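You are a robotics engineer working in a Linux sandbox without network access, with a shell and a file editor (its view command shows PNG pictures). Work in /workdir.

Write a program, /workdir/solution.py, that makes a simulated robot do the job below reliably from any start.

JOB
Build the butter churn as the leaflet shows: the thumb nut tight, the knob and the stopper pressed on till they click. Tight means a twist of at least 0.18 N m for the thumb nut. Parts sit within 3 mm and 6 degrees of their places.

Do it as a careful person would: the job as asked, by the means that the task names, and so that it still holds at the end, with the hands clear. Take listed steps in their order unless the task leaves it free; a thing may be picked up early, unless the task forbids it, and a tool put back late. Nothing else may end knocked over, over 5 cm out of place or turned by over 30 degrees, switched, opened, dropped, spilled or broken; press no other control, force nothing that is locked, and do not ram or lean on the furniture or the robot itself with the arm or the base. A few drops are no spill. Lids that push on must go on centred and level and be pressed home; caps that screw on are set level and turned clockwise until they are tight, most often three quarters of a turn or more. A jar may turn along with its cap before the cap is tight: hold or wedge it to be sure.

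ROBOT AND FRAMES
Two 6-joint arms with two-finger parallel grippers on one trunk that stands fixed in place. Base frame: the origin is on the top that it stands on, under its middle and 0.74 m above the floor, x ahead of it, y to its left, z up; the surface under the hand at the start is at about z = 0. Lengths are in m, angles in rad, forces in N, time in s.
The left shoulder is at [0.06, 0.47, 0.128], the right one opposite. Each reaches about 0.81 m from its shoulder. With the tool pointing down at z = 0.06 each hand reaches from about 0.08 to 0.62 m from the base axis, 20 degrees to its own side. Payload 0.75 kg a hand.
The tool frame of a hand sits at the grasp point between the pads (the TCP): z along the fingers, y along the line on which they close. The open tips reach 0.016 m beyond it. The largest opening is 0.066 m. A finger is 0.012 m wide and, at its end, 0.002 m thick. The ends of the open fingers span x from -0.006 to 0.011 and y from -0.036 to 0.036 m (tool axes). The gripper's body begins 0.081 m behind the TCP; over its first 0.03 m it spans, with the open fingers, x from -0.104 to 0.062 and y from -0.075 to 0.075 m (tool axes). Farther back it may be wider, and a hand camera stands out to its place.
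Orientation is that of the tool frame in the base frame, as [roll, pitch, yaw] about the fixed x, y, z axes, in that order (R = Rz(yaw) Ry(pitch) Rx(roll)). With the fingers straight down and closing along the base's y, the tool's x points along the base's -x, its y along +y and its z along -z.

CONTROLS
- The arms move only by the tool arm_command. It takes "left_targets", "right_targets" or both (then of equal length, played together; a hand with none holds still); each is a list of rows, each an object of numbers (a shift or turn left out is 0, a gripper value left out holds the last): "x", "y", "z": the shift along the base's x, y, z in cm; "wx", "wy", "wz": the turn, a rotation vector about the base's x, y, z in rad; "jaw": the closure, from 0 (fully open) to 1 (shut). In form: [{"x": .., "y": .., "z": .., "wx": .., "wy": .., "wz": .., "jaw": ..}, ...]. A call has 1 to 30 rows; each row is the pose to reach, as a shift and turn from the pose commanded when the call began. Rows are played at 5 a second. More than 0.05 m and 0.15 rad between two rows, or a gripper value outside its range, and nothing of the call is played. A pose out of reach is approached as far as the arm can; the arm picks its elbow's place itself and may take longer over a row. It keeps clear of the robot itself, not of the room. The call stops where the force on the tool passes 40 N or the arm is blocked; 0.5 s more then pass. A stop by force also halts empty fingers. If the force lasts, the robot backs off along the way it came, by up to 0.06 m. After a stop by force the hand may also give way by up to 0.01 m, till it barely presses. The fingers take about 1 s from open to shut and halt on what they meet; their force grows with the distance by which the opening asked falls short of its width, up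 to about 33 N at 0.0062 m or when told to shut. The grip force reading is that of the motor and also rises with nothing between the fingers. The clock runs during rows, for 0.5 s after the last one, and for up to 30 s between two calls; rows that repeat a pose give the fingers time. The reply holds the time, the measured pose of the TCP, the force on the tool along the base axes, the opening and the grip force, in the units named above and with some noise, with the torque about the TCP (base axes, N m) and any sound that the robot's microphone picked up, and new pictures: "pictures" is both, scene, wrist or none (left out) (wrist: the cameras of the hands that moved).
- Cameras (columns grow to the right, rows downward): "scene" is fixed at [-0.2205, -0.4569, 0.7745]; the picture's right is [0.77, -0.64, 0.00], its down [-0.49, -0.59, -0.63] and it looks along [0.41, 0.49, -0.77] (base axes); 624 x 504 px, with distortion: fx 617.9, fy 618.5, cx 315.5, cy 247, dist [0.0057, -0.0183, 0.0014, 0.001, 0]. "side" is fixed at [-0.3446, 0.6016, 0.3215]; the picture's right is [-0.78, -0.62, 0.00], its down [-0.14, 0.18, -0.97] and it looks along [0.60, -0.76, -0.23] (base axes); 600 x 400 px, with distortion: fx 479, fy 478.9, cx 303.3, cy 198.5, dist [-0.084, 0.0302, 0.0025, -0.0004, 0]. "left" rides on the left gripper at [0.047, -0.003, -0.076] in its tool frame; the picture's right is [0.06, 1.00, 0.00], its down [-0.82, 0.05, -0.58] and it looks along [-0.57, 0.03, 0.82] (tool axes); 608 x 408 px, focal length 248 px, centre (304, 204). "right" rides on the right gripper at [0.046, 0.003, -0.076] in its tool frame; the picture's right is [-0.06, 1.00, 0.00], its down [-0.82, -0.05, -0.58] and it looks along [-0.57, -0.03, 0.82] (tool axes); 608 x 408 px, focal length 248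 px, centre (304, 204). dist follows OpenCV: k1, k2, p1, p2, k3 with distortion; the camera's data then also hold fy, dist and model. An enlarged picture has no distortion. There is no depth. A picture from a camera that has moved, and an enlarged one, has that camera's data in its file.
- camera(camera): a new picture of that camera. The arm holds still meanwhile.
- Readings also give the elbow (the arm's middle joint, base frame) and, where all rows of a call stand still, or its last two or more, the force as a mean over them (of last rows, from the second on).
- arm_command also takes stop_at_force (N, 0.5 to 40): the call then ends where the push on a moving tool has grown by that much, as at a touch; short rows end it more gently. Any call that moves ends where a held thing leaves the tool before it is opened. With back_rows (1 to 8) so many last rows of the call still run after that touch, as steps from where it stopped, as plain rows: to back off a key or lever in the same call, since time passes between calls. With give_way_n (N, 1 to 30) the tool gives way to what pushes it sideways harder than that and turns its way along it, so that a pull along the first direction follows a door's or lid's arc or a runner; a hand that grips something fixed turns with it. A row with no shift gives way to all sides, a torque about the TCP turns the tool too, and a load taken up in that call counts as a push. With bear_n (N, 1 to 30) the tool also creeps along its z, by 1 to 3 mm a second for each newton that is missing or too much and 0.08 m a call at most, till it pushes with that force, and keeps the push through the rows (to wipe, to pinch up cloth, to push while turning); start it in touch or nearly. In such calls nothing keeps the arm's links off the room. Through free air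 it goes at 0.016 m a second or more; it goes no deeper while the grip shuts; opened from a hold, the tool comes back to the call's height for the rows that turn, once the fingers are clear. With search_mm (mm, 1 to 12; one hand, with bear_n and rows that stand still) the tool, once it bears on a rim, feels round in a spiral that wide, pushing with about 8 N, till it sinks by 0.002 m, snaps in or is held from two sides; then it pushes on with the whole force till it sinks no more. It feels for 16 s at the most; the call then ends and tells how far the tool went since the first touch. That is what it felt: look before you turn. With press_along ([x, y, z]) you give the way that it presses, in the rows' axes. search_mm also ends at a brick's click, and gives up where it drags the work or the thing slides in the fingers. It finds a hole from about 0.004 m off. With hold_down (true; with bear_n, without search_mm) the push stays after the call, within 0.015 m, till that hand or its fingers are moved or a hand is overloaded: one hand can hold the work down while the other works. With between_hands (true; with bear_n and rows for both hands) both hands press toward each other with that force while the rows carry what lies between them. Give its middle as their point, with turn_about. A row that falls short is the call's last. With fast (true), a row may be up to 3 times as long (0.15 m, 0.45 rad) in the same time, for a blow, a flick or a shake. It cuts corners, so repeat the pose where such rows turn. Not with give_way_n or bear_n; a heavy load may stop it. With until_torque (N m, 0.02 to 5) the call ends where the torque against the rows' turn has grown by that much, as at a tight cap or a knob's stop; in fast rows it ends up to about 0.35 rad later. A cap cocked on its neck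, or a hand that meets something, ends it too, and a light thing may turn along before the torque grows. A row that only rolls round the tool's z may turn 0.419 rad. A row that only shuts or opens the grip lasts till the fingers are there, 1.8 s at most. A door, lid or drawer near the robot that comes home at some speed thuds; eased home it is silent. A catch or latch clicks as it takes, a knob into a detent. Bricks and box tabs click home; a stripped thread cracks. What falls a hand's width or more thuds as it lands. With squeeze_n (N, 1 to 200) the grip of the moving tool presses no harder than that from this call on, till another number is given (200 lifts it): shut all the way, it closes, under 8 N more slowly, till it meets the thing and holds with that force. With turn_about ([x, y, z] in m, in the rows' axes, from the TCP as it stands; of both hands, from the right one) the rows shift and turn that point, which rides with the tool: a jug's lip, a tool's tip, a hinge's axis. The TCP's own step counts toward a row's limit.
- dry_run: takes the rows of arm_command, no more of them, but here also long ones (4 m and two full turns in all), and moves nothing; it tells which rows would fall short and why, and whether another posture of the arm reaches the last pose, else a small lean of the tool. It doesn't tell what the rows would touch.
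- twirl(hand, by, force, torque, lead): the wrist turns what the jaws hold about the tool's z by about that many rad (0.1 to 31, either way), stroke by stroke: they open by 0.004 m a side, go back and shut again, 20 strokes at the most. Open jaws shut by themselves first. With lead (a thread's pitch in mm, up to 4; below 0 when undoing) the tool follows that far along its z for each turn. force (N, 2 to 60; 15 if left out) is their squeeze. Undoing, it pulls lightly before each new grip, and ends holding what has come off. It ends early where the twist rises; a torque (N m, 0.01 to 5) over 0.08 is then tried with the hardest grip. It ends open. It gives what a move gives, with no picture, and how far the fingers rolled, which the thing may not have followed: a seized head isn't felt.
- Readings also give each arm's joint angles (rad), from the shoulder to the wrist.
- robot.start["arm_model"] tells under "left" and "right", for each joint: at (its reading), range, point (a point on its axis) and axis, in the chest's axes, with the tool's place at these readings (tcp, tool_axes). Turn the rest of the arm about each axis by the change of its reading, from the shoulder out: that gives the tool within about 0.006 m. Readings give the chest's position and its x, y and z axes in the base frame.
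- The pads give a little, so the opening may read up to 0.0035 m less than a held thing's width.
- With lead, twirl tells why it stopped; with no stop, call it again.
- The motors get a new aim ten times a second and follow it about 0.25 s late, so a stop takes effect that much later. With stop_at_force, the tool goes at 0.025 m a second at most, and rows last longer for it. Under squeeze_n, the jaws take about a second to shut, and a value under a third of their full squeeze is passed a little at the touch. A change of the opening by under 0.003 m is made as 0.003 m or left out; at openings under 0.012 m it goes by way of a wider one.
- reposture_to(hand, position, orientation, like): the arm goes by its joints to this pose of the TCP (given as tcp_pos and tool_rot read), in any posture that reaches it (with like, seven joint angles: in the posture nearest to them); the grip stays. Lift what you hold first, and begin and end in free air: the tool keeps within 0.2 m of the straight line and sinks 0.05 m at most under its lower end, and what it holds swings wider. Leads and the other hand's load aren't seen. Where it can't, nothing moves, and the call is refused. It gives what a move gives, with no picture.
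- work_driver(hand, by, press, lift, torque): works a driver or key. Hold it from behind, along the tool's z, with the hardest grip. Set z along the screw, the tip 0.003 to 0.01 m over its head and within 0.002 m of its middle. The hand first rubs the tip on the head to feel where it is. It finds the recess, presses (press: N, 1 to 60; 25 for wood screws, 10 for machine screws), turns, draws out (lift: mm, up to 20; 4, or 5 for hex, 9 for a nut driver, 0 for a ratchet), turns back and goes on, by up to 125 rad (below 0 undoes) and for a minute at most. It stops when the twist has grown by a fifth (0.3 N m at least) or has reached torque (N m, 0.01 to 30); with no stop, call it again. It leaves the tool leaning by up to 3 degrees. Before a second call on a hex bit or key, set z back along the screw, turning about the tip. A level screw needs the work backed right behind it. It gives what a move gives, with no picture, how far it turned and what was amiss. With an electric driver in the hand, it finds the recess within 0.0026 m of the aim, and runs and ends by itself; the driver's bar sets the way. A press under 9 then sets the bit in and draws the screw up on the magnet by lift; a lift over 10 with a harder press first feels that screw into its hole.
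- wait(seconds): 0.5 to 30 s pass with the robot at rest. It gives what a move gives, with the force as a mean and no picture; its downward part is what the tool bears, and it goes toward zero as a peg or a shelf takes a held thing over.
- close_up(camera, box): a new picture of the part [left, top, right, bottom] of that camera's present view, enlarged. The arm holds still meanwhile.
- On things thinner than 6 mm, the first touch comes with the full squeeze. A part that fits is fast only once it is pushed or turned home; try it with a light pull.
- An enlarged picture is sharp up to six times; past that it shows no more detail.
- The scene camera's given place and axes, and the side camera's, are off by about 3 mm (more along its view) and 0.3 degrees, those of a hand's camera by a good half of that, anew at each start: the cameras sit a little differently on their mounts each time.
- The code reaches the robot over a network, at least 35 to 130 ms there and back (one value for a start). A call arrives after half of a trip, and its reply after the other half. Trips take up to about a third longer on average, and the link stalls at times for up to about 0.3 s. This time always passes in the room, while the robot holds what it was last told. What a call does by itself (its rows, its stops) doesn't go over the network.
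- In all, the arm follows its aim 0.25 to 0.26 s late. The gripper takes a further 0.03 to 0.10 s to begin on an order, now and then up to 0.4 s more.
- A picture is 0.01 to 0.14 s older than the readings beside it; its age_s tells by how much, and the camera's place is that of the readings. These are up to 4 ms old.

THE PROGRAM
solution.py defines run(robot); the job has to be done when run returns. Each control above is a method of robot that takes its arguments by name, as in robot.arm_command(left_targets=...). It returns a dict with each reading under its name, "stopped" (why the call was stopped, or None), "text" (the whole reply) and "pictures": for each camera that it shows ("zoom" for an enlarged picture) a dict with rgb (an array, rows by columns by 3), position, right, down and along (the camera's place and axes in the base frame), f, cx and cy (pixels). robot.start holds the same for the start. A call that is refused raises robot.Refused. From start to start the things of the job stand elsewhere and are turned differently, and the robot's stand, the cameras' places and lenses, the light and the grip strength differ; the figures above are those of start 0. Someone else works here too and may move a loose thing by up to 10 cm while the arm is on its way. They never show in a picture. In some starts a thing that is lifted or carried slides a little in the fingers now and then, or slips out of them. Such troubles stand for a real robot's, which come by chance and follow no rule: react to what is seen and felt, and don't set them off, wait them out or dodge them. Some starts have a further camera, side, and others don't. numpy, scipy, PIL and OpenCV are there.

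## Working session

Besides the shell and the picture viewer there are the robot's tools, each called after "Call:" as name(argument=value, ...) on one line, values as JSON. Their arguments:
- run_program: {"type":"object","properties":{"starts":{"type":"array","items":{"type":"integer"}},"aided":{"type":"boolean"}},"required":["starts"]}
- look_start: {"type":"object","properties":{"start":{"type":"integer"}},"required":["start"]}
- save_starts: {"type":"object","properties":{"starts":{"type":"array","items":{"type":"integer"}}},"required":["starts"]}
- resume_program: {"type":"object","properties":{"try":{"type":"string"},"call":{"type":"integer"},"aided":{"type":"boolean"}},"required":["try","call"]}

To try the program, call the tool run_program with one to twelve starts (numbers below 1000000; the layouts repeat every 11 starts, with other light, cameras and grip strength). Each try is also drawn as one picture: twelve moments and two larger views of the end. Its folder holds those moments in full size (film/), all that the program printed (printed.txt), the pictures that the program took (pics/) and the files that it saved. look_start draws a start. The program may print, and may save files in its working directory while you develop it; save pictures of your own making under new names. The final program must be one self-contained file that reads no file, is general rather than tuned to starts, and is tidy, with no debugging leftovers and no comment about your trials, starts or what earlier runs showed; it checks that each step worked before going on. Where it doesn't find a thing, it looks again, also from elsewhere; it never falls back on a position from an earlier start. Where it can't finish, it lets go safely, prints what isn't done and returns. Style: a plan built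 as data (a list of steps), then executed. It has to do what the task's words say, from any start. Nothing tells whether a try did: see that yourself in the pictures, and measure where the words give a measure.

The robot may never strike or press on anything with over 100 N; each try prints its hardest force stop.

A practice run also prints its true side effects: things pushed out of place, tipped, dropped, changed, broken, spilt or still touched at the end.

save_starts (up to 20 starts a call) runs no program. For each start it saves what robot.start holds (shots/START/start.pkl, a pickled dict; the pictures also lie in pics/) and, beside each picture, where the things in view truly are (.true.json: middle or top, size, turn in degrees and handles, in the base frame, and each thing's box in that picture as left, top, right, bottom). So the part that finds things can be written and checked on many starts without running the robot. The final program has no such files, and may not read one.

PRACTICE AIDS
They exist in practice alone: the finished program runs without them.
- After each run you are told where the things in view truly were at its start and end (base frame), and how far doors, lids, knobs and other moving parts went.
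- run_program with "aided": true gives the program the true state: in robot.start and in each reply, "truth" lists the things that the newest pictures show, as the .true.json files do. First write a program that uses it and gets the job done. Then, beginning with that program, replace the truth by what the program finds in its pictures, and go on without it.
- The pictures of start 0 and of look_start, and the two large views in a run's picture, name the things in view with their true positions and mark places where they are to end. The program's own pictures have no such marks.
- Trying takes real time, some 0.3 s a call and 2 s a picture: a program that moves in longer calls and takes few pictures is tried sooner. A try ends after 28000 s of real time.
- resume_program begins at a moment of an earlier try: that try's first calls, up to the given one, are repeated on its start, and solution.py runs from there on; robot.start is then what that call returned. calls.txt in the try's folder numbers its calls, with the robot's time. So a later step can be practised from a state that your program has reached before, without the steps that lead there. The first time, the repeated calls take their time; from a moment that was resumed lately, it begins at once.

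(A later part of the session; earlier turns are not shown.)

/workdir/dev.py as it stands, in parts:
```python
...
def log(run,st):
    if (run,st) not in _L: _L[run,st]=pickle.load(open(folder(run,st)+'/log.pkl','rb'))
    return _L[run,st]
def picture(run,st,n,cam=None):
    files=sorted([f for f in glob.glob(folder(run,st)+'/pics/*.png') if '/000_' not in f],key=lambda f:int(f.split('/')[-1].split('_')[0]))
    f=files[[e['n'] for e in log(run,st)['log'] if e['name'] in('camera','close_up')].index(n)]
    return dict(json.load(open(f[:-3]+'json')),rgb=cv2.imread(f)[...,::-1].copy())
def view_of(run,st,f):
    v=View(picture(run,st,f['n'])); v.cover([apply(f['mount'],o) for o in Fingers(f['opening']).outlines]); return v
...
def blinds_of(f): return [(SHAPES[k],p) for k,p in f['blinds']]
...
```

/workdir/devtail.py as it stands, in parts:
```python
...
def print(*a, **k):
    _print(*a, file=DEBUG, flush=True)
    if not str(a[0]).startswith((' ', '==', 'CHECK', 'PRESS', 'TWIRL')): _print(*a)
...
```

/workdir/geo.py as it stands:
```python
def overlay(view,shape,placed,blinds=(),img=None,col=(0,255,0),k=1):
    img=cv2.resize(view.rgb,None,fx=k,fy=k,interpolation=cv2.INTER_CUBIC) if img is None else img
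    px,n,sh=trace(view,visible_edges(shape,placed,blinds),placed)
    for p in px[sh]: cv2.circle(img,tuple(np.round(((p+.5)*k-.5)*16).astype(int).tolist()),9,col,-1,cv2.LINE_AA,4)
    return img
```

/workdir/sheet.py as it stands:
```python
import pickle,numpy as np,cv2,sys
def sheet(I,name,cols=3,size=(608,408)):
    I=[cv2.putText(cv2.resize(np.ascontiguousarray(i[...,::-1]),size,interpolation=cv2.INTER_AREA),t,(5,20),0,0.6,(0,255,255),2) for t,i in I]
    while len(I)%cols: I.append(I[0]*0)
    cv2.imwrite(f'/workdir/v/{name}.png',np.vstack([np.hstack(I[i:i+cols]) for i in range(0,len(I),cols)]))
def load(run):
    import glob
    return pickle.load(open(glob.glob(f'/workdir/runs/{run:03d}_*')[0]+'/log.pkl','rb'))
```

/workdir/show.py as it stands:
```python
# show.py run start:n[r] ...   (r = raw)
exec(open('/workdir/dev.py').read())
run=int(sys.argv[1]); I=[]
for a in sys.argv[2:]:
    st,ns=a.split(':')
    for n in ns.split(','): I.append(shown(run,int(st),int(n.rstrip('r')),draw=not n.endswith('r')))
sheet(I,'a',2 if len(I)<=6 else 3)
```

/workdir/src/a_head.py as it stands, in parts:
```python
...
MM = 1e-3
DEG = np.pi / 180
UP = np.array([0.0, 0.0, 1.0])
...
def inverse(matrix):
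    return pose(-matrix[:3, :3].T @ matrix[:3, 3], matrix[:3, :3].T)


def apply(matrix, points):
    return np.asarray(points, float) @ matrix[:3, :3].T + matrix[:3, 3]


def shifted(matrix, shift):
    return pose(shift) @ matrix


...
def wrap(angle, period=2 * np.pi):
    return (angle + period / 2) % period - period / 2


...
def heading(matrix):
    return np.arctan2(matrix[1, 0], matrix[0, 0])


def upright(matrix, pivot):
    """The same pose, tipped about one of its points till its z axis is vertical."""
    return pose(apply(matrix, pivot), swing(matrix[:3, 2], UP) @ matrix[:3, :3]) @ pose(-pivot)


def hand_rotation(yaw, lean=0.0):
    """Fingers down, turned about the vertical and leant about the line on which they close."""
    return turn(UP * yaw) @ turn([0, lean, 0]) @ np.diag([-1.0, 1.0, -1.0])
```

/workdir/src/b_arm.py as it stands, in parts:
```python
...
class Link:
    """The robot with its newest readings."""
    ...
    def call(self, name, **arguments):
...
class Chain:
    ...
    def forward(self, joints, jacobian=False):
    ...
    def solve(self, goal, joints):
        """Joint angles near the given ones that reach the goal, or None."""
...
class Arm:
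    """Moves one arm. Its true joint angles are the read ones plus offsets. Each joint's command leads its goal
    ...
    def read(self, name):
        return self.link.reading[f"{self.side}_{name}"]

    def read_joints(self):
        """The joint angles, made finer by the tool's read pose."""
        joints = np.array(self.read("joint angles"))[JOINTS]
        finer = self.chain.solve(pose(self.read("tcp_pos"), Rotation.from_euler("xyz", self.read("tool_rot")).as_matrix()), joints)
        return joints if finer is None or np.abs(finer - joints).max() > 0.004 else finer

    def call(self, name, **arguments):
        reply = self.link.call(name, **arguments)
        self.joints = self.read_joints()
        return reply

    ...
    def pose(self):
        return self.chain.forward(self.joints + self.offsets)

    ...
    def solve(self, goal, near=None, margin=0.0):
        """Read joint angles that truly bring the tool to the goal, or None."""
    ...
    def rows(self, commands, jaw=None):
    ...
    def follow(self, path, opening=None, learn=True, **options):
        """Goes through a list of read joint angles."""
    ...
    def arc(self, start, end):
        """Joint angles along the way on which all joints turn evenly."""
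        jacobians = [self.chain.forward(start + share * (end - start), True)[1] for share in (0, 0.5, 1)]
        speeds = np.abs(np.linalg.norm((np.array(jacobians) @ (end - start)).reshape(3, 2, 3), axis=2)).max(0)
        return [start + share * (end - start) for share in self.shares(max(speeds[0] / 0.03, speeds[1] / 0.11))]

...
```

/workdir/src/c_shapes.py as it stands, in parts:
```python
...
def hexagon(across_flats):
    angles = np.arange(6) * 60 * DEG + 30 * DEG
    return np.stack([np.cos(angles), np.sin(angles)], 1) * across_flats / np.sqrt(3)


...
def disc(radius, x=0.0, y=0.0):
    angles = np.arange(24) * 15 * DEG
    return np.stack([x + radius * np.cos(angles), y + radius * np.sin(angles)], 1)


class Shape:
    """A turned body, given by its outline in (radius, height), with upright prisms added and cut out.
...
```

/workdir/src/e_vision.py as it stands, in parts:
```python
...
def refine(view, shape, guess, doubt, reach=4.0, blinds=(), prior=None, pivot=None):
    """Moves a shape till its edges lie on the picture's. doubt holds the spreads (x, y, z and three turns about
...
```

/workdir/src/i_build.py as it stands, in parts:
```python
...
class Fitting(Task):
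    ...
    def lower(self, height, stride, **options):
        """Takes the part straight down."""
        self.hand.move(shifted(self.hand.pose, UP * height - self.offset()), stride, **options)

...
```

View /workdir/v/a.png

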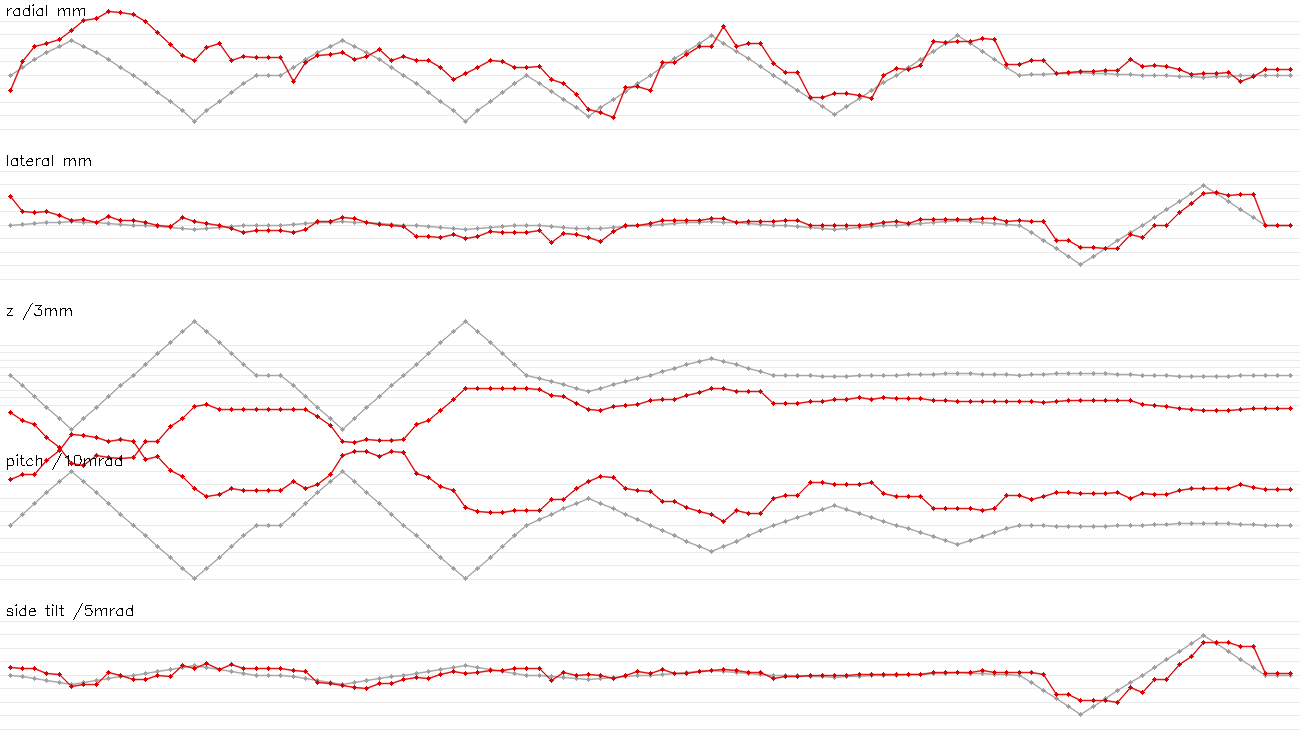

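```bash
cd /workdir && cat src/a_head.py src/b_arm.py > solution.py && cat >> solution.py <<'E'

import pickle
def run(robot):
    np.set_printoptions(suppress=True,linewidth=200)
    L=Link(robot); A={s:Arm(L,s) for s in('left','right')}; D=[]; rng=np.random.default_rng(2)
    try:
        a=A['right']; a.follow(a.arc(a.joints,a.solve(pose([.3,-.3,.24],hand_rotation(0,12*DEG)))))
        a.follow(a.arc(a.joints,a.solve(pose([.42,-.3,.3],hand_rotation(0,12*DEG)))))
        a=A['left']
        for T in (pose([.2,.25,.24],hand_rotation(0,18*DEG)),pose([.2,-.03,.215],hand_rotation(58*DEG,18*DEG))): a.follow(a.arc(a.joints,a.solve(T)))
        base={s:a.command+a.band[:,1]*[0,-1,0,0,0,0] for s,a in A.items()}
        W=np.array([0,0,0,1,1,0.]); W2=np.array([.5,0,.7,1,1,0.])
        P={'none':[0*W],'fast':[W*x for x in(.02,-.016,.012,-.008,.004,0)],'slow':[W*x for x in(.013,.013,-.01,-.01,.007,.007,-.004,-.004,0)],
           'side':[W*x for x in(-.015,-.015,-.01,-.005,0)],'fastall':[W2*x for x in(.02,-.016,.012,-.008,.004,0)],'long':[W*.016*(-.85)**k for k in range(13)]+[0*W]}
        for name,p in P.items():
            for k in range(16):
                g=W*rng.uniform(-.008,.008,6)
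                L.call('arm_command',**{s+'_targets':a.rows([base[s]+g+d for d in p]) for s,a in A.items()})
                for s,a in A.items(): a.command=base[s]+g; a.joints=a.read_joints()
                D.append((name,{s:(a.chain.forward(a.command)-a.chain.forward(a.joints))[:3,3] for s,a in A.items()}))
            print(name,*[np.round(np.std([d[1][s] for d in D[-15:]],0)*1e3,2) for s in A])
    finally: pickle.dump(D,open('log.pkl','wb'))
E
```

```text
(no output)
```

Call:
run_program(starts=[3,9], aided=true)

```text
start 3: the program ran to its end; ended at 199 s after 100 calls; force stops 0; side effects: none; picture: runs/015_start3/film.png
truly, at the start (base frame, m): churn pot middle [0.17, -0.044, 0.058], turned -74.0 degrees; churn shaft middle [0.255, -0.327, 0.081], turned -95.0 degrees; wooden dasher middle [0.243, 0.233, 0.016], turned -91.0 degrees; blue spacer middle [0.265, -0.218, 0.011], turned -95.0 degrees; wooden dasher middle [0.229, 0.137, 0.016], turned -91.0 degrees; churn lid middle [0.106, 0.212, 0.018], turned -91.0 degrees; white bush middle [0.205, -0.268, 0.014], turned -95.0 degrees; red crank middle [0.079, -0.252, 0.016], turned -95.0 degrees; steel washer middle [0.133, -0.323, 0.016], turned -95.0 degrees; green stopper middle [0.139, 0.114, 0.016], turned -91.0 degrees; thumb nut middle [0.141, -0.257, 0.012], turned -95.0 degrees; black knob middle [0.151, -0.2, 0.021], turned -95.0 degrees; napkin middle [0.315, 0.443, 0.02], its own corners [[0.324, 0.457, 0.001], [0.218, 0.387, 0.003], [0.215, 0.483, 0.008], [0.319, 0.418, 0.054]], 19% lying open; shaft tray middle [0.17, -0.264, 0.011], turned -95.0 degrees; spice box middle [0.306, 0.397, -0.165], turned -90.0 degrees
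truly, at the end (base frame, m): churn pot middle [0.17, -0.044, 0.058], turned -74.0 degrees; churn shaft middle [0.255, -0.327, 0.081], turned -95.0 degrees; wooden dasher middle [0.243, 0.233, 0.016], turned -91.0 degrees; blue spacer middle [0.265, -0.218, 0.011], turned -95.0 degrees; wooden dasher middle [0.229, 0.137, 0.016], turned -91.0 degrees; churn lid middle [0.106, 0.212, 0.018], turned -91.0 degrees; white bush middle [0.205, -0.268, 0.014], turned -95.0 degrees; red crank middle [0.079, -0.252, 0.016], turned -95.0 degrees; steel washer middle [0.133, -0.323, 0.016], turned -95.0 degrees; green stopper middle [0.139, 0.114, 0.016], turned -91.0 degrees; thumb nut middle [0.141, -0.257, 0.012], turned -95.0 degrees; black knob middle [0.151, -0.2, 0.021], turned -95.0 degrees; dasher tray middle [0.16, 0.186, 0.007], turned -91.0 degrees; churn leaflet middle [0.481, -0.033, 0.133], turned -83.0 degrees; shaft tray middle [0.17, -0.264, 0.011], turned -95.0 degrees
none [0.84 0.94 0.47] [0.7  0.58 0.74]
fast [0.22 0.33 0.52] [0.43 0.21 0.59]
slow [0.31 0.33 0.43] [0.57 0.44 0.37]
side [0.52 0.53 0.53] [0.5  0.44 0.67]
fastall [0.42 0.27 0.78] [0.32 0.41 0.82]
long [0.19 0.23 0.44] [0.31 0.21 0.67]

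start 9: the program ran to its end; ended at 196 s after 100 calls; force stops 0; side effects: none; picture: runs/015_start9/film.png
truly, at the start (base frame, m): churn pot middle [0.198, -0.051, 0.058], turned -91.0 degrees; churn shaft middle [0.263, -0.306, 0.081], turned -88.0 degrees; wooden dasher middle [0.256, 0.233, 0.016], turned -92.0 degrees; blue spacer middle [0.26, -0.196, 0.011], turned -88.0 degrees; wooden dasher middle [0.24, 0.137, 0.016], turned -92.0 degrees; churn lid middle [0.118, 0.215, 0.018], turned -92.0 degrees; white bush middle [0.206, -0.252, 0.014], turned -88.0 degrees; red crank middle [0.079, -0.252, 0.016], turned -88.0 degrees; steel washer middle [0.141, -0.316, 0.016], turned -88.0 degrees; green stopper middle [0.149, 0.117, 0.016], turned -92.0 degrees; thumb nut middle [0.141, -0.249, 0.012], turned -88.0 degrees; black knob middle [0.145, -0.192, 0.021], turned -88.0 degrees; napkin middle [0.315, 0.443, 0.02], its own corners [[0.324, 0.457, 0.001], [0.218, 0.387, 0.003], [0.215, 0.483, 0.008], [0.319, 0.418, 0.054]], 19% lying open; shaft tray middle [0.171, -0.253, 0.011], turned -88.0 degrees; churn leaflet middle [0.484, -0.052, 0.133], turned -95.0 degrees; spice box middle [0.306, 0.397, -0.165], turned -90.0 degrees
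truly, at the end (base frame, m): churn pot middle [0.198, -0.051, 0.058], turned -91.0 degrees; churn shaft middle [0.263, -0.306, 0.081], turned -88.0 degrees; wooden dasher middle [0.256, 0.233, 0.016], turned -92.0 degrees; blue spacer middle [0.26, -0.196, 0.011], turned -88.0 degrees; wooden dasher middle [0.24, 0.137, 0.016], turned -92.0 degrees; churn lid middle [0.118, 0.215, 0.018], turned -92.0 degrees; white bush middle [0.206, -0.252, 0.014], turned -88.0 degrees; red crank middle [0.079, -0.252, 0.016], turned -88.0 degrees; steel washer middle [0.141, -0.316, 0.016], turned -88.0 degrees; green stopper middle [0.149, 0.117, 0.016], turned -92.0 degrees; thumb nut middle [0.141, -0.249, 0.012], turned -88.0 degrees; black knob middle [0.145, -0.192, 0.021], turned -88.0 degrees; dasher tray middle [0.172, 0.188, 0.007], turned -92.0 degrees; churn leaflet middle [0.484, -0.052, 0.133], turned -95.0 degrees; shaft tray middle [0.171, -0.253, 0.011], turned -88.0 degrees
none [0.68 0.76 0.81] [0.86 0.56 1.08]
fast [0.16 0.57 0.89] [0.47 0.31 1.07]
slow [0.5  0.55 0.83] [0.12 0.42 0.67]
side [0.47 0.73 0.92] [0.6  0.47 0.66]
fastall [0.85 0.63 1.13] [0.49 0.61 1.04]
long [0.44 0.48 0.93] [0.33 0.23 0.93]
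```

```bash
cd /workdir; grep -h "crank" runs/013_start*/debug.txt | cut -c1-120; sed -n '/== stopper/,$p' runs/013_start3/debug.txt | grep -v trim | cut -c1-130 | tail -42; python3 - <<'E'
exec(open('/workdir/dev.py').read())
for e in log(13,3)['log'][-12:]: print(e['n'],e['name'],e['r']['text'][:200].replace('\n','|') if e['name']=='dry_run' else e['r'].get('sound',''))
E
```

```text
     #17 crank s4 0.44/478 d [ 0.9 -0.4  6.1] err [-5  8  7] tilt 0/2.1 yaw -0
     #18 crank s4 0.25/493 NO d [1.4 0.7 5. ] err [-5  7  7] tilt 0/1.0 yaw 178
     #19 crank s4 0.34/497 NO d [0.1 5.3 4.9] err [-5 -1  7] tilt 0/1.2 yaw -0
     #16 crank s4 0.45/477 d [ 1.7 -1.  11.3] err [-1  9 11] tilt 0/5.2 yaw 0
     #17 crank s4 0.37/501 d [3.4 2.2 6.9] err [-1  9 11] tilt 0/4.2 yaw 180
     #18 crank s4 0.38/477 d [ 2.   5.6 12.1] err [-1  0 14] tilt 0/5.1 yaw 0
== crank #561 t 498.3 offsets [ 0.   0.1  0.1  1.4  0.9 -0.2]
not done: no pose of the right hand suits the crank
     #21 crank s4 0.53/476 d [ 1.7 -0.4 11. ] err [3 4 9] tilt 0/4.3 yaw 0
     #22 crank s4 0.41/503 d [2.2 0.7 3.4] err [2 4 5] tilt 0/4.1 yaw -180
     #23 crank s4 0.27/474 NO d [ 1.4 -0.4  9.1] err [  2 -17  11] tilt 0/4.1 yaw 1
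     #17 crank s4 0.52/480 d [ 1.4  0.2 10.3] err [ 14 -20  11] tilt 0/3.9 yaw 2
     #18 crank s4 0.33/502 NO d [ 1.2 -0.1  9.4] err [ 14 -20  10] tilt 0/5.5 yaw -180
     #19 crank s4 0.37/480 d [1.  6.4 8.3] err [ 15 -29  10] tilt 0/2.9 yaw 1
     #531 held stopper s2 0.85/202 d [ 0. -0.  0.] err [-13  -6  -1] tilt 1/1.1
     #531 lid s4 0.68/241 d [-0.1  0.3  0.3] err [-14  -6  -2] tilt 0/0.3 yaw -3
   align tol 0.5 miss [-1.2 -1. ] above 5.0 rot [ 0.8  0.8 -0.4]
     #538 held stopper s2 0.85/202 d [-0. -0.  0.] err [-14  -6  -2] tilt 1/1.5
     #538 lid s4 0.69/239 d [-0.2 -0.  -0.1] err [-14  -6  -2] tilt 0/0.4 yaw 1
   align tol 0.5 miss [-1.   2.9] above 3.7 rot [1.3 0.7 0.1]
     #545 held stopper s2 0.83/202 d [-0.   0.  -0.1] err [-13  -6  -1] tilt 1/0.6
     #545 lid s4 0.67/251 d [0.1 0.  0.1] err [-14  -6  -2] tilt 0/0.3 yaw -3
   align tol 0.5 miss [-0.2 -2.9] above 1.9 rot [ 0.4  0.4 -0.2]
    dip -1.6 -> 0.4 dq [ 0 -3  6  2 -4 -2]
    dip -2.0 -> -1.0 dq [ 0 -1 -2 -1  1  1]
     #554 held stopper s2 0.85/203 d [ 0. -0.  0.] err [-13  -7  -2] tilt 1/1.5
     #554 lid s4 0.67/235 d [0. 0. 0.] err [-14  -6  -2] tilt 0/0.4 yaw -0
   align tol 0.5 miss [-0.4  1.8] above -0.6 rot [ 1.4  0.5 -0.5]
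    dip 3.9 -> 5.7 dq [ 0  7  7  2 -3 -2]
     #556 held stopper s2 0.82/201 d [ 0.  -0.   0.1] err [-13  -6  -1] tilt 1/0.9
     #556 lid s4 0.62/226 d [ 0.1 -0.5  0.1] err [-14  -6  -2] tilt 0/0.4 yaw -3
   lower to 0.0 -> [0.1 1.2 0.4] F [0.9, 0.2, 9.1]
PRESS [0.07580461 1.24912509 0.38205779] clock: 492.6
left_tcp_pos: [0.2433, -0.046, 0.1395]
left_tool_rot: [-3.084, -0.295, -2.245]
left_contact_force: [0.9, 0.2, 9.1]
left_wrist_torque: [0.38, 0.12, -0.07]
left_grip_width: 0.0226
left_grip
PRESS [ 0.30991116 -0.28061738 -1.11260962] clock: 495.2
left_tcp_pos: [0.2433, -0.0467, 0.138]
left_tool_rot: [-3.063, -0.311, -2.248]
left_contact_force: [0.3, 2.9, 21.4]
left_mean force: [2.61, 0.35, 20.82]
left_wrist_torque: [0.55, 0.35, -0.13]
left_grip_width: 0.0226
left_grip_force: 33.3
left_joint angles: [1.143, 0.543, 0.0, 1.115, 0.25, 1.278, 2.0]
left_elbow: [0.1449, 0.2827, 0.3539]
right_tcp_pos: [0.2011, -0.3034, 0.2476]
right_t
     #561 stopper s5 0.72/258 d [ 0.5  0.5 -0.5] err [-14  -6  -1] tilt 0/0.1
CHECK stopper [ 0.5  0.5 -0.5]
   grasp yaw 0 lean 18 place yaw 49
== crank #561 t 498.3 offsets [ 0.   0.1  0.1  1.4  0.9 -0.2]
not done: no pose of the right hand suits the crank
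554 close_up 
555 arm_command 
556 close_up 
557 arm_command 
558 arm_command 
559 arm_command 
560 arm_command 
561 close_up 
562 dry_run every row is in reach
563 arm_command 
564 dry_run every row is in reach
565 dry_run right hand would fall short: row 8 (row 8: the arm would meet the robot's body; short by 0.006 m and 0.0 rad; no clear posture reaches the last pose from here; it does with the tool turned by [-0.07, 
```

```bash
cd /workdir && python3 - <<'E'
exec(open('/workdir/dev.py').read())
L=log(13,3)['log']
for e in L:
    t=e['r']['text']
    if 'click' in t or 'thud' in t or 'sound' in t.lower(): print(e['n'],e['step'],[l for l in t.split('\n') if 'click' in l or 'thud' in l or 'sound' in l.lower()],[k for k in e['r'] if not k.startswith(('left','right'))])
for e in L[-2:]: print(e['r']['text'],e['kw']['right_targets'][-1],len(e['kw']['right_targets']))
print(L[-3]['r']['right_tcp_pos'],L[-3]['r']['right_tool_rot'])
print([ (t['centre'],t.get('size'),t['foot_top_z']) for f in log(13,3)['fits'] if f['name']=='crank' for t in f['truth']][0])
E
python3 show.py 13 3:16,16r 7:21,21r 9:17,17r
```

```text
every row is in reach {'x': -11.642776015351355, 'y': 7.117554184922764, 'z': -16.31999965321742, 'wx': 0.21470865323586805, 'wy': 0.2771149503301301, 'wz': -1.2761176265196457} 6
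right hand would fall short: row 8 (row 8: the arm would meet the robot's body; short by 0.006 m and 0.0 rad; no clear posture reaches the last pose from here; it does with the tool turned by [-0.07, 0.227, 0.122] rad about the base axes) {'x': -11.694067630811759, 'y': 7.1025832515337335, 'z': -21.39864468422164, 'wx': 0.21165110562774042, 'wy': 0.2772257678492328, 'wz': -1.2723305069267534} 8
[0.201, -0.3034, 0.2477] [3.124, -0.157, -3.138]
([0.079, -0.252, 0.016], [0.076, 0.022, 0.024], [0.004, 0.028])
```

View /workdir/v/a.png

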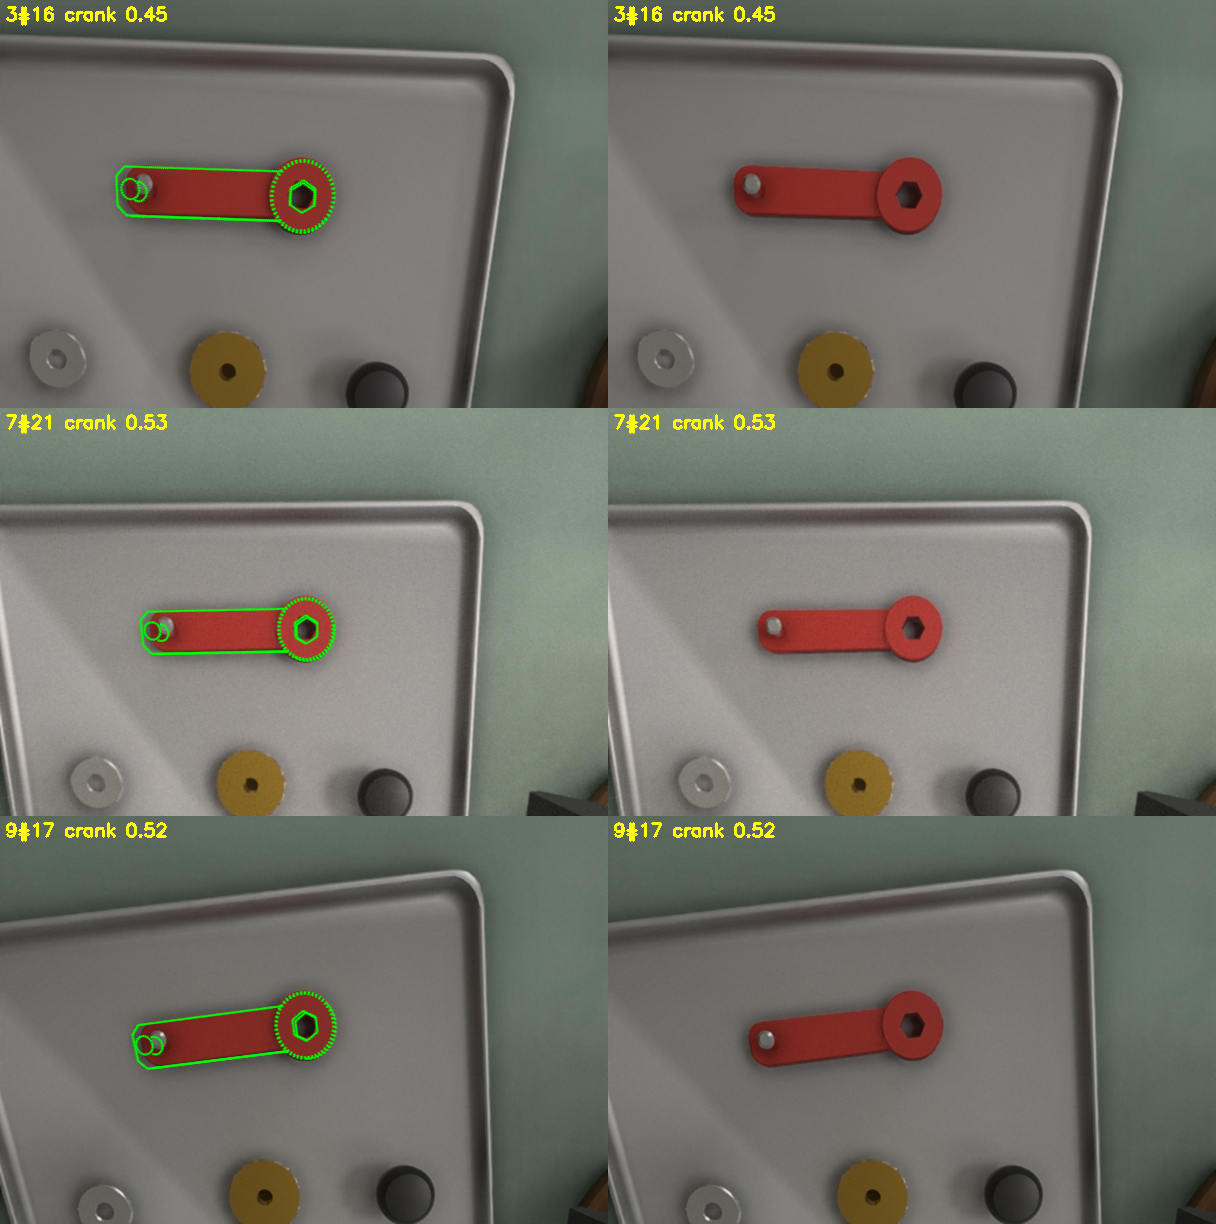

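```bash
cd /workdir && python3 - <<'E'
exec(open('/workdir/dev.py').read())
L=log(13,3)['log']
print({k for e in L for k in e['r']})
for e in L:
    if e['n'] in(558,): print(e['n'],e['r']['text'])
import collections
print(collections.Counter(l.split(':')[0][:50] for st in(0,3,7,9) for e in log(13,st)['log'] if e['name']=='arm_command' for l in e['r']['text'].split('\n')))
E
grep -rhi "click\|thud\|heard" runs/*/printed.txt runs/*/calls.txt | head; cat cal4.py | head -40
```

```text
{'5.96 times; it has an f, cx and cy of its own', '3.32 times; it has an f, cx and cy of its own', 'right_wrist_torque', '3.51 times; it has an f, cx and cy of its own', '1.38 times; it has an f, cx and cy of its own', '1.92 times; it has an f, cx and cy of its own', 'left_contact_force', '1.91 times; it has an f, cx and cy of its own', '4.14 times; it has an f, cx and cy of its own', '1.93 times; it has an f, cx and cy of its own', '1.89 times; it has an f, cx and cy of its own', '3.21 times; it has an f, cx and cy of its own', '1.66 times; it has an f, cx and cy of its own', '1.30 times; it has an f, cx and cy of its own', '3.47 times; it has an f, cx and cy of its own', 'left_mean force', '1.84 times; it has an f, cx and cy of its own', '3.43 times; it has an f, cx and cy of its own', 'heard', '4.19 times; it has an f, cx and cy of its own', '1.73 times; it has an f, cx and cy of its own', 'right_contact_force', 'every row is in reach', '1.82 times; it has an f, cx and cy of its own', 'right_mean force', '5.58 times; it has an f, cx and cy of its own', '2.76 times; it has an f, cx and cy of its own', '2.49 times; it has an f, cx and cy of its own', 'clock', 'stopped', 'left_grip_force', '2.03 times; it has an f, cx and cy of its own', '1.81 times; it has an f, cx and cy of its own', '1.72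 times; it has an f, cx and cy of its own', '2.64 times; it has an f, cx and cy of its own', '3.71 times; it has an f, cx and cy of its own', '2.91 times; it has an f, cx and cy of its own', 'right_grip_force', '3.97 times; it has an f, cx and cy of its own', 'truth', '1.85 times; it has an f, cx and cy of its own', '1.32 times; it has an f, cx and cy of its own', '4.25 times; it has an f, cx and cy of its own', 'left_tcp_pos', 'taken', 'right_grip_width', '4.00 times; it has an f, cx and cy of its own', '6.00 times; it has an f, cx and cy of its own', '1.60 times; it has an f, cx and cy of its own', '2.40 times; it has an f, cx and cy of its own', '1.86 times; it has an f, cx and cy of its own', '2.46 times; it has an f, cx and cy of its own', '1.59 times; it has an f, cx and cy of its own', '4.53 times; it has an f, cx and cy of its own', 'chest position', 'left_elbow', '3.74 times; it has an f, cx and cy of its own', '4.08 times; it has an f, cx and cy of its own', "right joints allow a turn about the tool's z of", '3.55 times; it has an f, cx and cy of its own', '2.07 times; it has an f, cx and cy of its own', 'left_joint angles', '3.78 times; it has an f, cx and cy of its own', '5.44 times; it has an f, cx and cy of its own', 'left_grip_width', '2.08 times; it has an f, cx and cy of its own', '2.89 times; it has an f, cx and cy of its own', '1.43 times; it has an f, cx and cy of its own', 'left_tool_rot', '3.42 times; it has an f, cx and cy of its own', '2.45 times; it has an f, cx and cy of its own', '2.96 times; it has an f, cx and cy of its own', 'chest axes', '1.70 times; it has an f, cx and cy of its own', '4.43 times; it has an f, cx and cy of its own', '2.50 times; it has an f, cx and cy of its own', "left joints allow a turn about the tool's z of", '3.30 times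; it has an f, cx and cy of its own', 'right_tool_rot', '3.34 times; it has an f, cx and cy of its own', 'right_joint angles', 'right_elbow', '1.90 times; it has an f, cx and cy of its own', 'left_wrist_torque', 'right_tcp_pos', '3.68 times; it has an f, cx and cy of its own', '1.69 times; it has an f, cx and cy of its own', '1.78 times; it has an f, cx and cy of its own', '2.63 times; it has an f, cx and cy of its own', '3.66 times; it has an f, cx and cy of its own', '3.89 times; it has an f, cx and cy of its own', '3.60 times; it has an f, cx and cy of its own', 'right hand would fall short', '2.97 times; it has an f, cx and cy of its own', '1.99 times; it has an f, cx and cy of its own', '2.15 times; it has an f, cx and cy of its own', 'text', '1.74 times; it has an f, cx and cy of its own', '1.83 times; it has an f, cx and cy of its own'}
558 clock: 495.2
left_tcp_pos: [0.2433, -0.0467, 0.138]
left_tool_rot: [-3.063, -0.311, -2.248]
left_contact_force: [0.3, 2.9, 21.4]
left_mean force: [2.61, 0.35, 20.82]
left_wrist_torque: [0.55, 0.35, -0.13]
left_grip_width: 0.0226
left_grip_force: 33.3
left_joint angles: [1.143, 0.543, 0.0, 1.115, 0.25, 1.278, 2.0]
left_elbow: [0.1449, 0.2827, 0.3539]
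right_tcp_pos: [0.2011, -0.3034, 0.2476]
right_tool_rot: [3.126, -0.159, -3.138]
right_contact_force: [1.4, 0.8, -0.2]
right_mean force: [1.33, 1.17, 0.02]
right_wrist_torque: [0.02, 0.0, -0.01]
right_grip_width: 0.066
right_grip_force: 0.1
right_joint angles: [0.757, -0.4, 0.0, 1.913, 0.122, 1.733, 0.768]
right_elbow: [0.015, -0.5122, 0.428]
left joints allow a turn about the tool's z of: [5.061, -1.047]
chest position: [0.0, -0.0002, 0.1279]
chest axes: [[1.0, 0.0, 0.0002], [0.0, 1.0, 0.0], [-0.0002, 0.0, 1.0]]
heard: snap
Counter({'clock': 952, 'left_tcp_pos': 952, 'left_tool_rot': 952, 'left_contact_force': 952, 'left_wrist_torque': 952, 'left_grip_width': 952, 'left_grip_force': 952, 'left_joint angles': 952, 'left_elbow': 952, 'right_tcp_pos': 952, 'right_tool_rot': 952, 'right_contact_force': 952, 'right_wrist_torque': 952, 'right_grip_width': 952, 'right_grip_force': 952, 'right_joint angles': 952, 'right_elbow': 952, 'chest position': 952, 'chest axes': 952, "left joints allow a turn about the tool's z of": 502, "right joints allow a turn about the tool's z of": 450, 'left_mean force': 42, 'right_mean force': 42, 'heard': 1})
from sheet import *
o=[]
for a in sys.argv[1:]:
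    n,ii=a.split(':'); L=pickle.load(open(f'v/ov_{n}.pkl','rb')); o+=[L[int(i)] for i in ii.split(',')]
sheet(o,'a')
```

```bash
cd /workdir && cat > tune.py <<'E'
exec(open('/workdir/dev.py').read())
def samples(name,runs,least=0.3,limit=12,keep=lambda f:True):
    out=[]
    for run in runs:
        for d in sorted(glob.glob(f'/workdir/runs/{run:03d}_start*')):
            st=int(d.split('start')[1]); seen={}
            for f in log(run,st)['fits']:
                if f['name'].split()[-1]==name and f['score']>least and f['count']>60 and keep(f): seen[f['n']]=(run,st,f)
            out+=seen.values()
    out=[out[i] for i in np.unique(np.linspace(0,len(out)-1,limit).astype(int))]
    return [dict(view=view_of(r,s,f),pose=f['pose'],blinds=blinds_of(f),f=f,tag=f'{r}/{s}#{f["n"]}') for r,s,f in out]
DOUBT=[3*MM,3*MM,8*MM,.05,.05,.05]
def score(shape,S,update=False,reach=3):
    fits=[refine(s['view'],shape,s['pose'],DOUBT,reach,s['blinds']) for s in S]
    if update:
        for s,f in zip(S,fits): s['pose']=f.pose; s['score']=f.score
    return np.mean([f.score for f in fits])
def tune(make,p,S,steps=(.6,.3,.15),fixed=()):
    for _ in range(2): best=score(make(**p),S,True,8)
    best=score(make(**p),S); print('start',round(best,3))
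    for h in steps:
        for k in p:
            if k in fixed: continue
            for sg in(1,-1):
                moved=False
                while True:
                    q=dict(p); q[k]=round(p[k]+sg*h,2); v=score(make(**q),S)
                    if v>best+.001: best,p,moved=v,q,True; score(make(**p),S,True)
                    else: break
                if moved: break
        print(h,round(best,3),p,flush=True)
    return p
def report(shape,S,draw=6):
    score(shape,S,True); I=[]
    for s in S:
        f=s['f']; W=f['cam']@s['pose']; z=[t['foot_top_z'][0] for t in f['truth']]
        print(s['tag'],'held' if f['held'] else '',f"{f['score']:.2f}>{s['score']:.2f} dist {s['pose'][2,3]/MM:.0f} z {W[2,3]/MM:.1f}",z,f"tilt {np.arccos(min(1,W[2,2]))/DEG:.1f}")
    for s in [S[i] for i in np.unique(np.linspace(0,len(S)-1,draw).astype(int))]: I.append((s['tag'],overlay(s['view'],shape,s['pose'],s['blinds'],None,(0,255,0),1)))
    sheet(I,'a',2)
E
cat > tc.py <<'E'
exec(open('/workdir/tune.py').read())
def make(w,c,x,r,lo,hi,hx,top):
    return Shape([(0,0),(11,0),(11,11.4),(10.4,12),(0,12)],(12,11,4.5),None,
      [([(7,-w),(65-c,-w),(65-.3*c,-w+.3*c),(65,-w+c),(65,w-c),(65-.3*c,w-.3*c),(65-c,w),(7,w)],lo,hi),(disc(r,x),hi,top)],[(hexagon(hx)[::-1,::-1],0,12)],360*DEG)
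S=samples('crank',[13],.43,6,lambda f:True)
p=tune(make,dict(w=8.2,c=5,x=56,r=2.7,lo=2,hi=10,hx=8.6,top=23.5),S,fixed=('top',)); report(make(**p),S,4)
E
time python3 tc.py
```

```text
start 0.458
0.6 0.516 {'w': 8.8, 'c': 5.6, 'x': 56, 'r': 3.9, 'lo': 2.6, 'hi': 10, 'hx': 8.6, 'top': 23.5}
0.3 0.516 {'w': 8.8, 'c': 5.6, 'x': 56, 'r': 3.9, 'lo': 2.6, 'hi': 10, 'hx': 8.6, 'top': 23.5}
0.15 0.529 {'w': 8.65, 'c': 5.6, 'x': 56, 'r': 3.6, 'lo': 2.6, 'hi': 10, 'hx': 8.3, 'top': 23.5}
13/0#17  0.44>0.53 dist 246 z 21.3 [0.004] tilt 7.8
13/3#16  0.45>0.52 dist 258 z 17.7 [0.004] tilt 9.5
13/7#21  0.53>0.53 dist 267 z 15.1 [0.004] tilt 6.5
13/9#17  0.52>0.52 dist 264 z 11.8 [0.004] tilt 3.8
real	0m5.711s
user	0m10.565s
sys	0m0.123s
```

```bash
cd /workdir && python3 - <<'E'
exec(open('/workdir/dev.py').read())
I=[]
for st,n,c in((3,16,(228,192)),(7,21,(240,220))):
    p=picture(13,st,n)['rgb']; I.append((f'{st}',cv2.resize(p[c[1]-60:c[1]+60,c[0]-120:c[0]+120],None,fx=5,fy=5,interpolation=cv2.INTER_CUBIC)))
cv2.imwrite('v/a.png',np.vstack([i[1] for i in I])[...,::-1])
E
```

```text
(no output)
```

View /workdir/v/a.png

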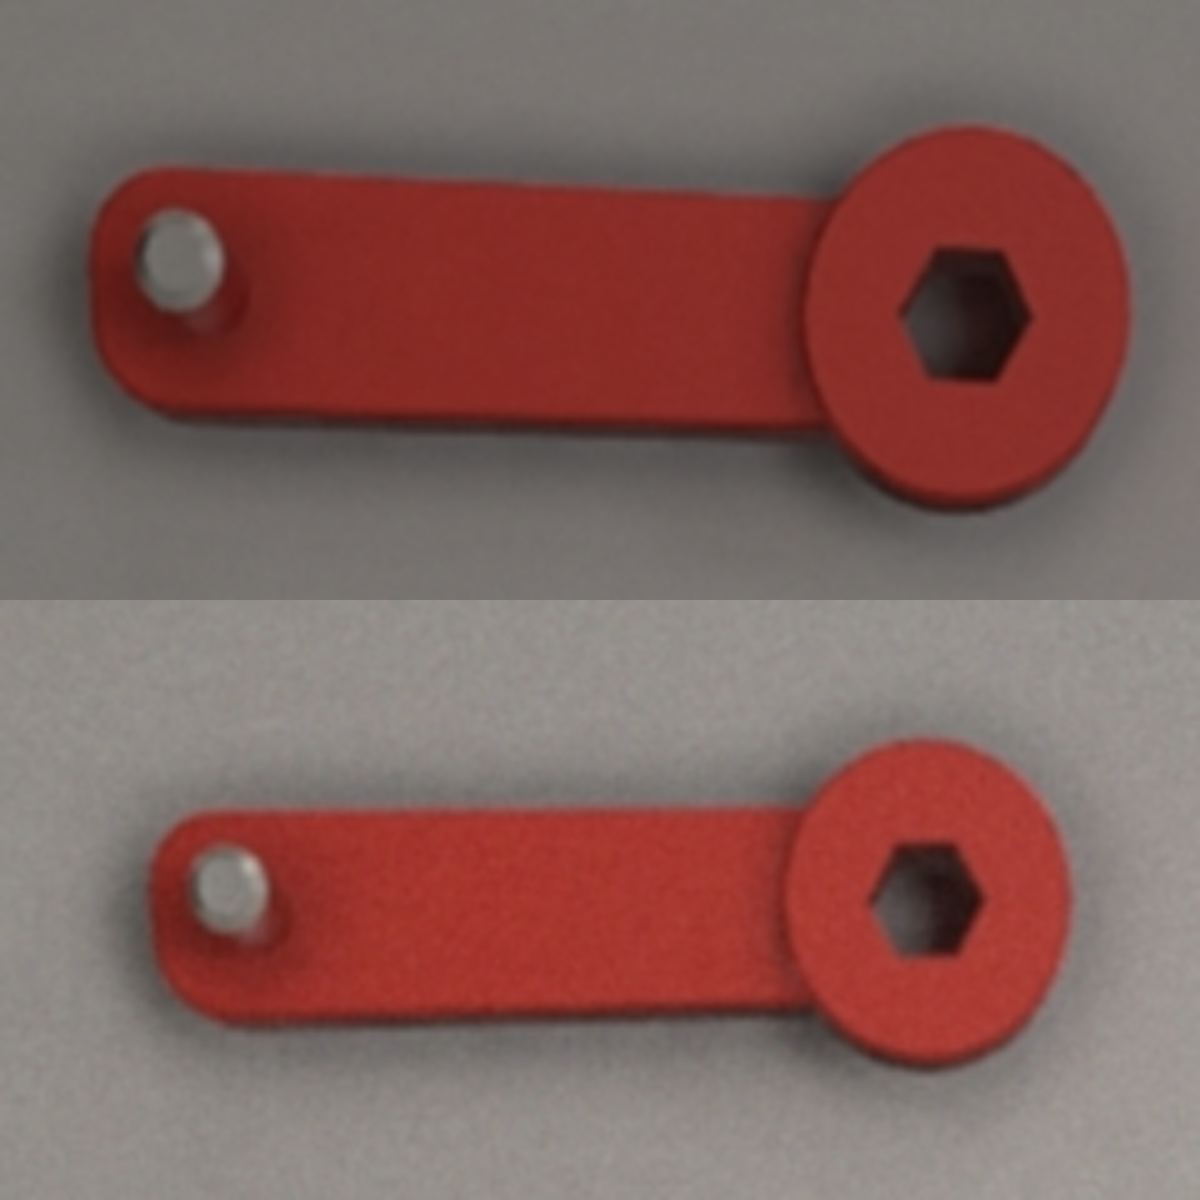

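```bash
cd /workdir && grep -i "grip\|width" runs/007_start1/printed.txt | head -20 | cut -c1-200; cat > tc.py <<'E'
exec(open('/workdir/tune.py').read())
def make(R,w,c,L,x,r,lo,hi,hx,top):
    return Shape([(0,0),(R,0),(R,11.4),(R-.6,12),(0,12)],(12,11,4.5),None,
      [([(7,-w),(L-c,-w),(L-.3*c,-w+.3*c),(L,-w+c),(L,w-c),(L-.3*c,w-.3*c),(L-c,w),(7,w)],lo,hi),(disc(r,x),hi,top)],[(hexagon(hx)[::-1,::-1],0,12)],360*DEG)
S=samples('crank',[13,10],.43,8,lambda f:abs(wrap(heading(f['cam']@f['pose'])+1.57))<.5)
for s in S:
    W=upright(s['f']['cam']@s['pose'],UP*.012); C=s['f']['cam'][:3,3]; P=apply(W,UP*.012); P2=C+(P-C)*(.016-C[2])/(P[2]-C[2]); s['pose']=inverse(s['f']['cam'])@shifted(W,P2-P)
DOUBT=[3*MM,3*MM,.05*MM,.002,.002,.05]
p=tune(make,dict(R=11.5,w=7.3,c=5,L=63,x=55,r=3,lo=2,hi=10,hx=8.2,top=23.5),S,fixed=('top',)); report(make(**p),S,4)
E
time python3 tc.py
```

```text
  width 0.0122 9.7
  width 0.027 9.0
  width 0.0 4.6
  width 0.027 9.3
  width 0.0203 9.4
  width 0.0 3.1
  width 0.0213 9.1
  width 0.0264 8.9
  width 0.0317 8.5
  width 0.0227 9.6
start 0.454
0.6 0.598 {'R': 12.1, 'w': 7.3, 'c': 3.8, 'L': 63, 'x': 54.4, 'r': 3, 'lo': -2.2, 'hi': 10.6, 'hx': 8.2, 'top': 23.5}
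0.3 0.62 {'R': 12.1, 'w': 7.3, 'c': 4.1, 'L': 63, 'x': 54.7, 'r': 3, 'lo': -1.6, 'hi': 10.9, 'hx': 8.5, 'top': 23.5}
0.15 0.622 {'R': 12.1, 'w': 7.3, 'c': 4.1, 'L': 63, 'x': 54.55, 'r': 3.15, 'lo': -1.6, 'hi': 10.9, 'hx': 8.5, 'top': 23.5}
13/0#17  0.44>0.68 dist 262 z 4.1 [0.004] tilt 0.4
13/3#16  0.45>0.67 dist 271 z 4.1 [0.004] tilt 0.3
13/7#21  0.53>0.64 dist 278 z 3.9 [0.004] tilt 0.3
13/9#17  0.52>0.52 dist 272 z 4.0 [0.004] tilt 0.3
10/0#17  0.44>0.67 dist 262 z 4.1 [0.004] tilt 0.5
10/3#17  0.47>0.68 dist 271 z 4.1 [0.004] tilt 0.4
10/9#17  0.54>0.50 dist 276 z 4.0 [0.004] tilt 0.3
real	0m13.081s
user	0m25.174s
sys	0m0.104s
```

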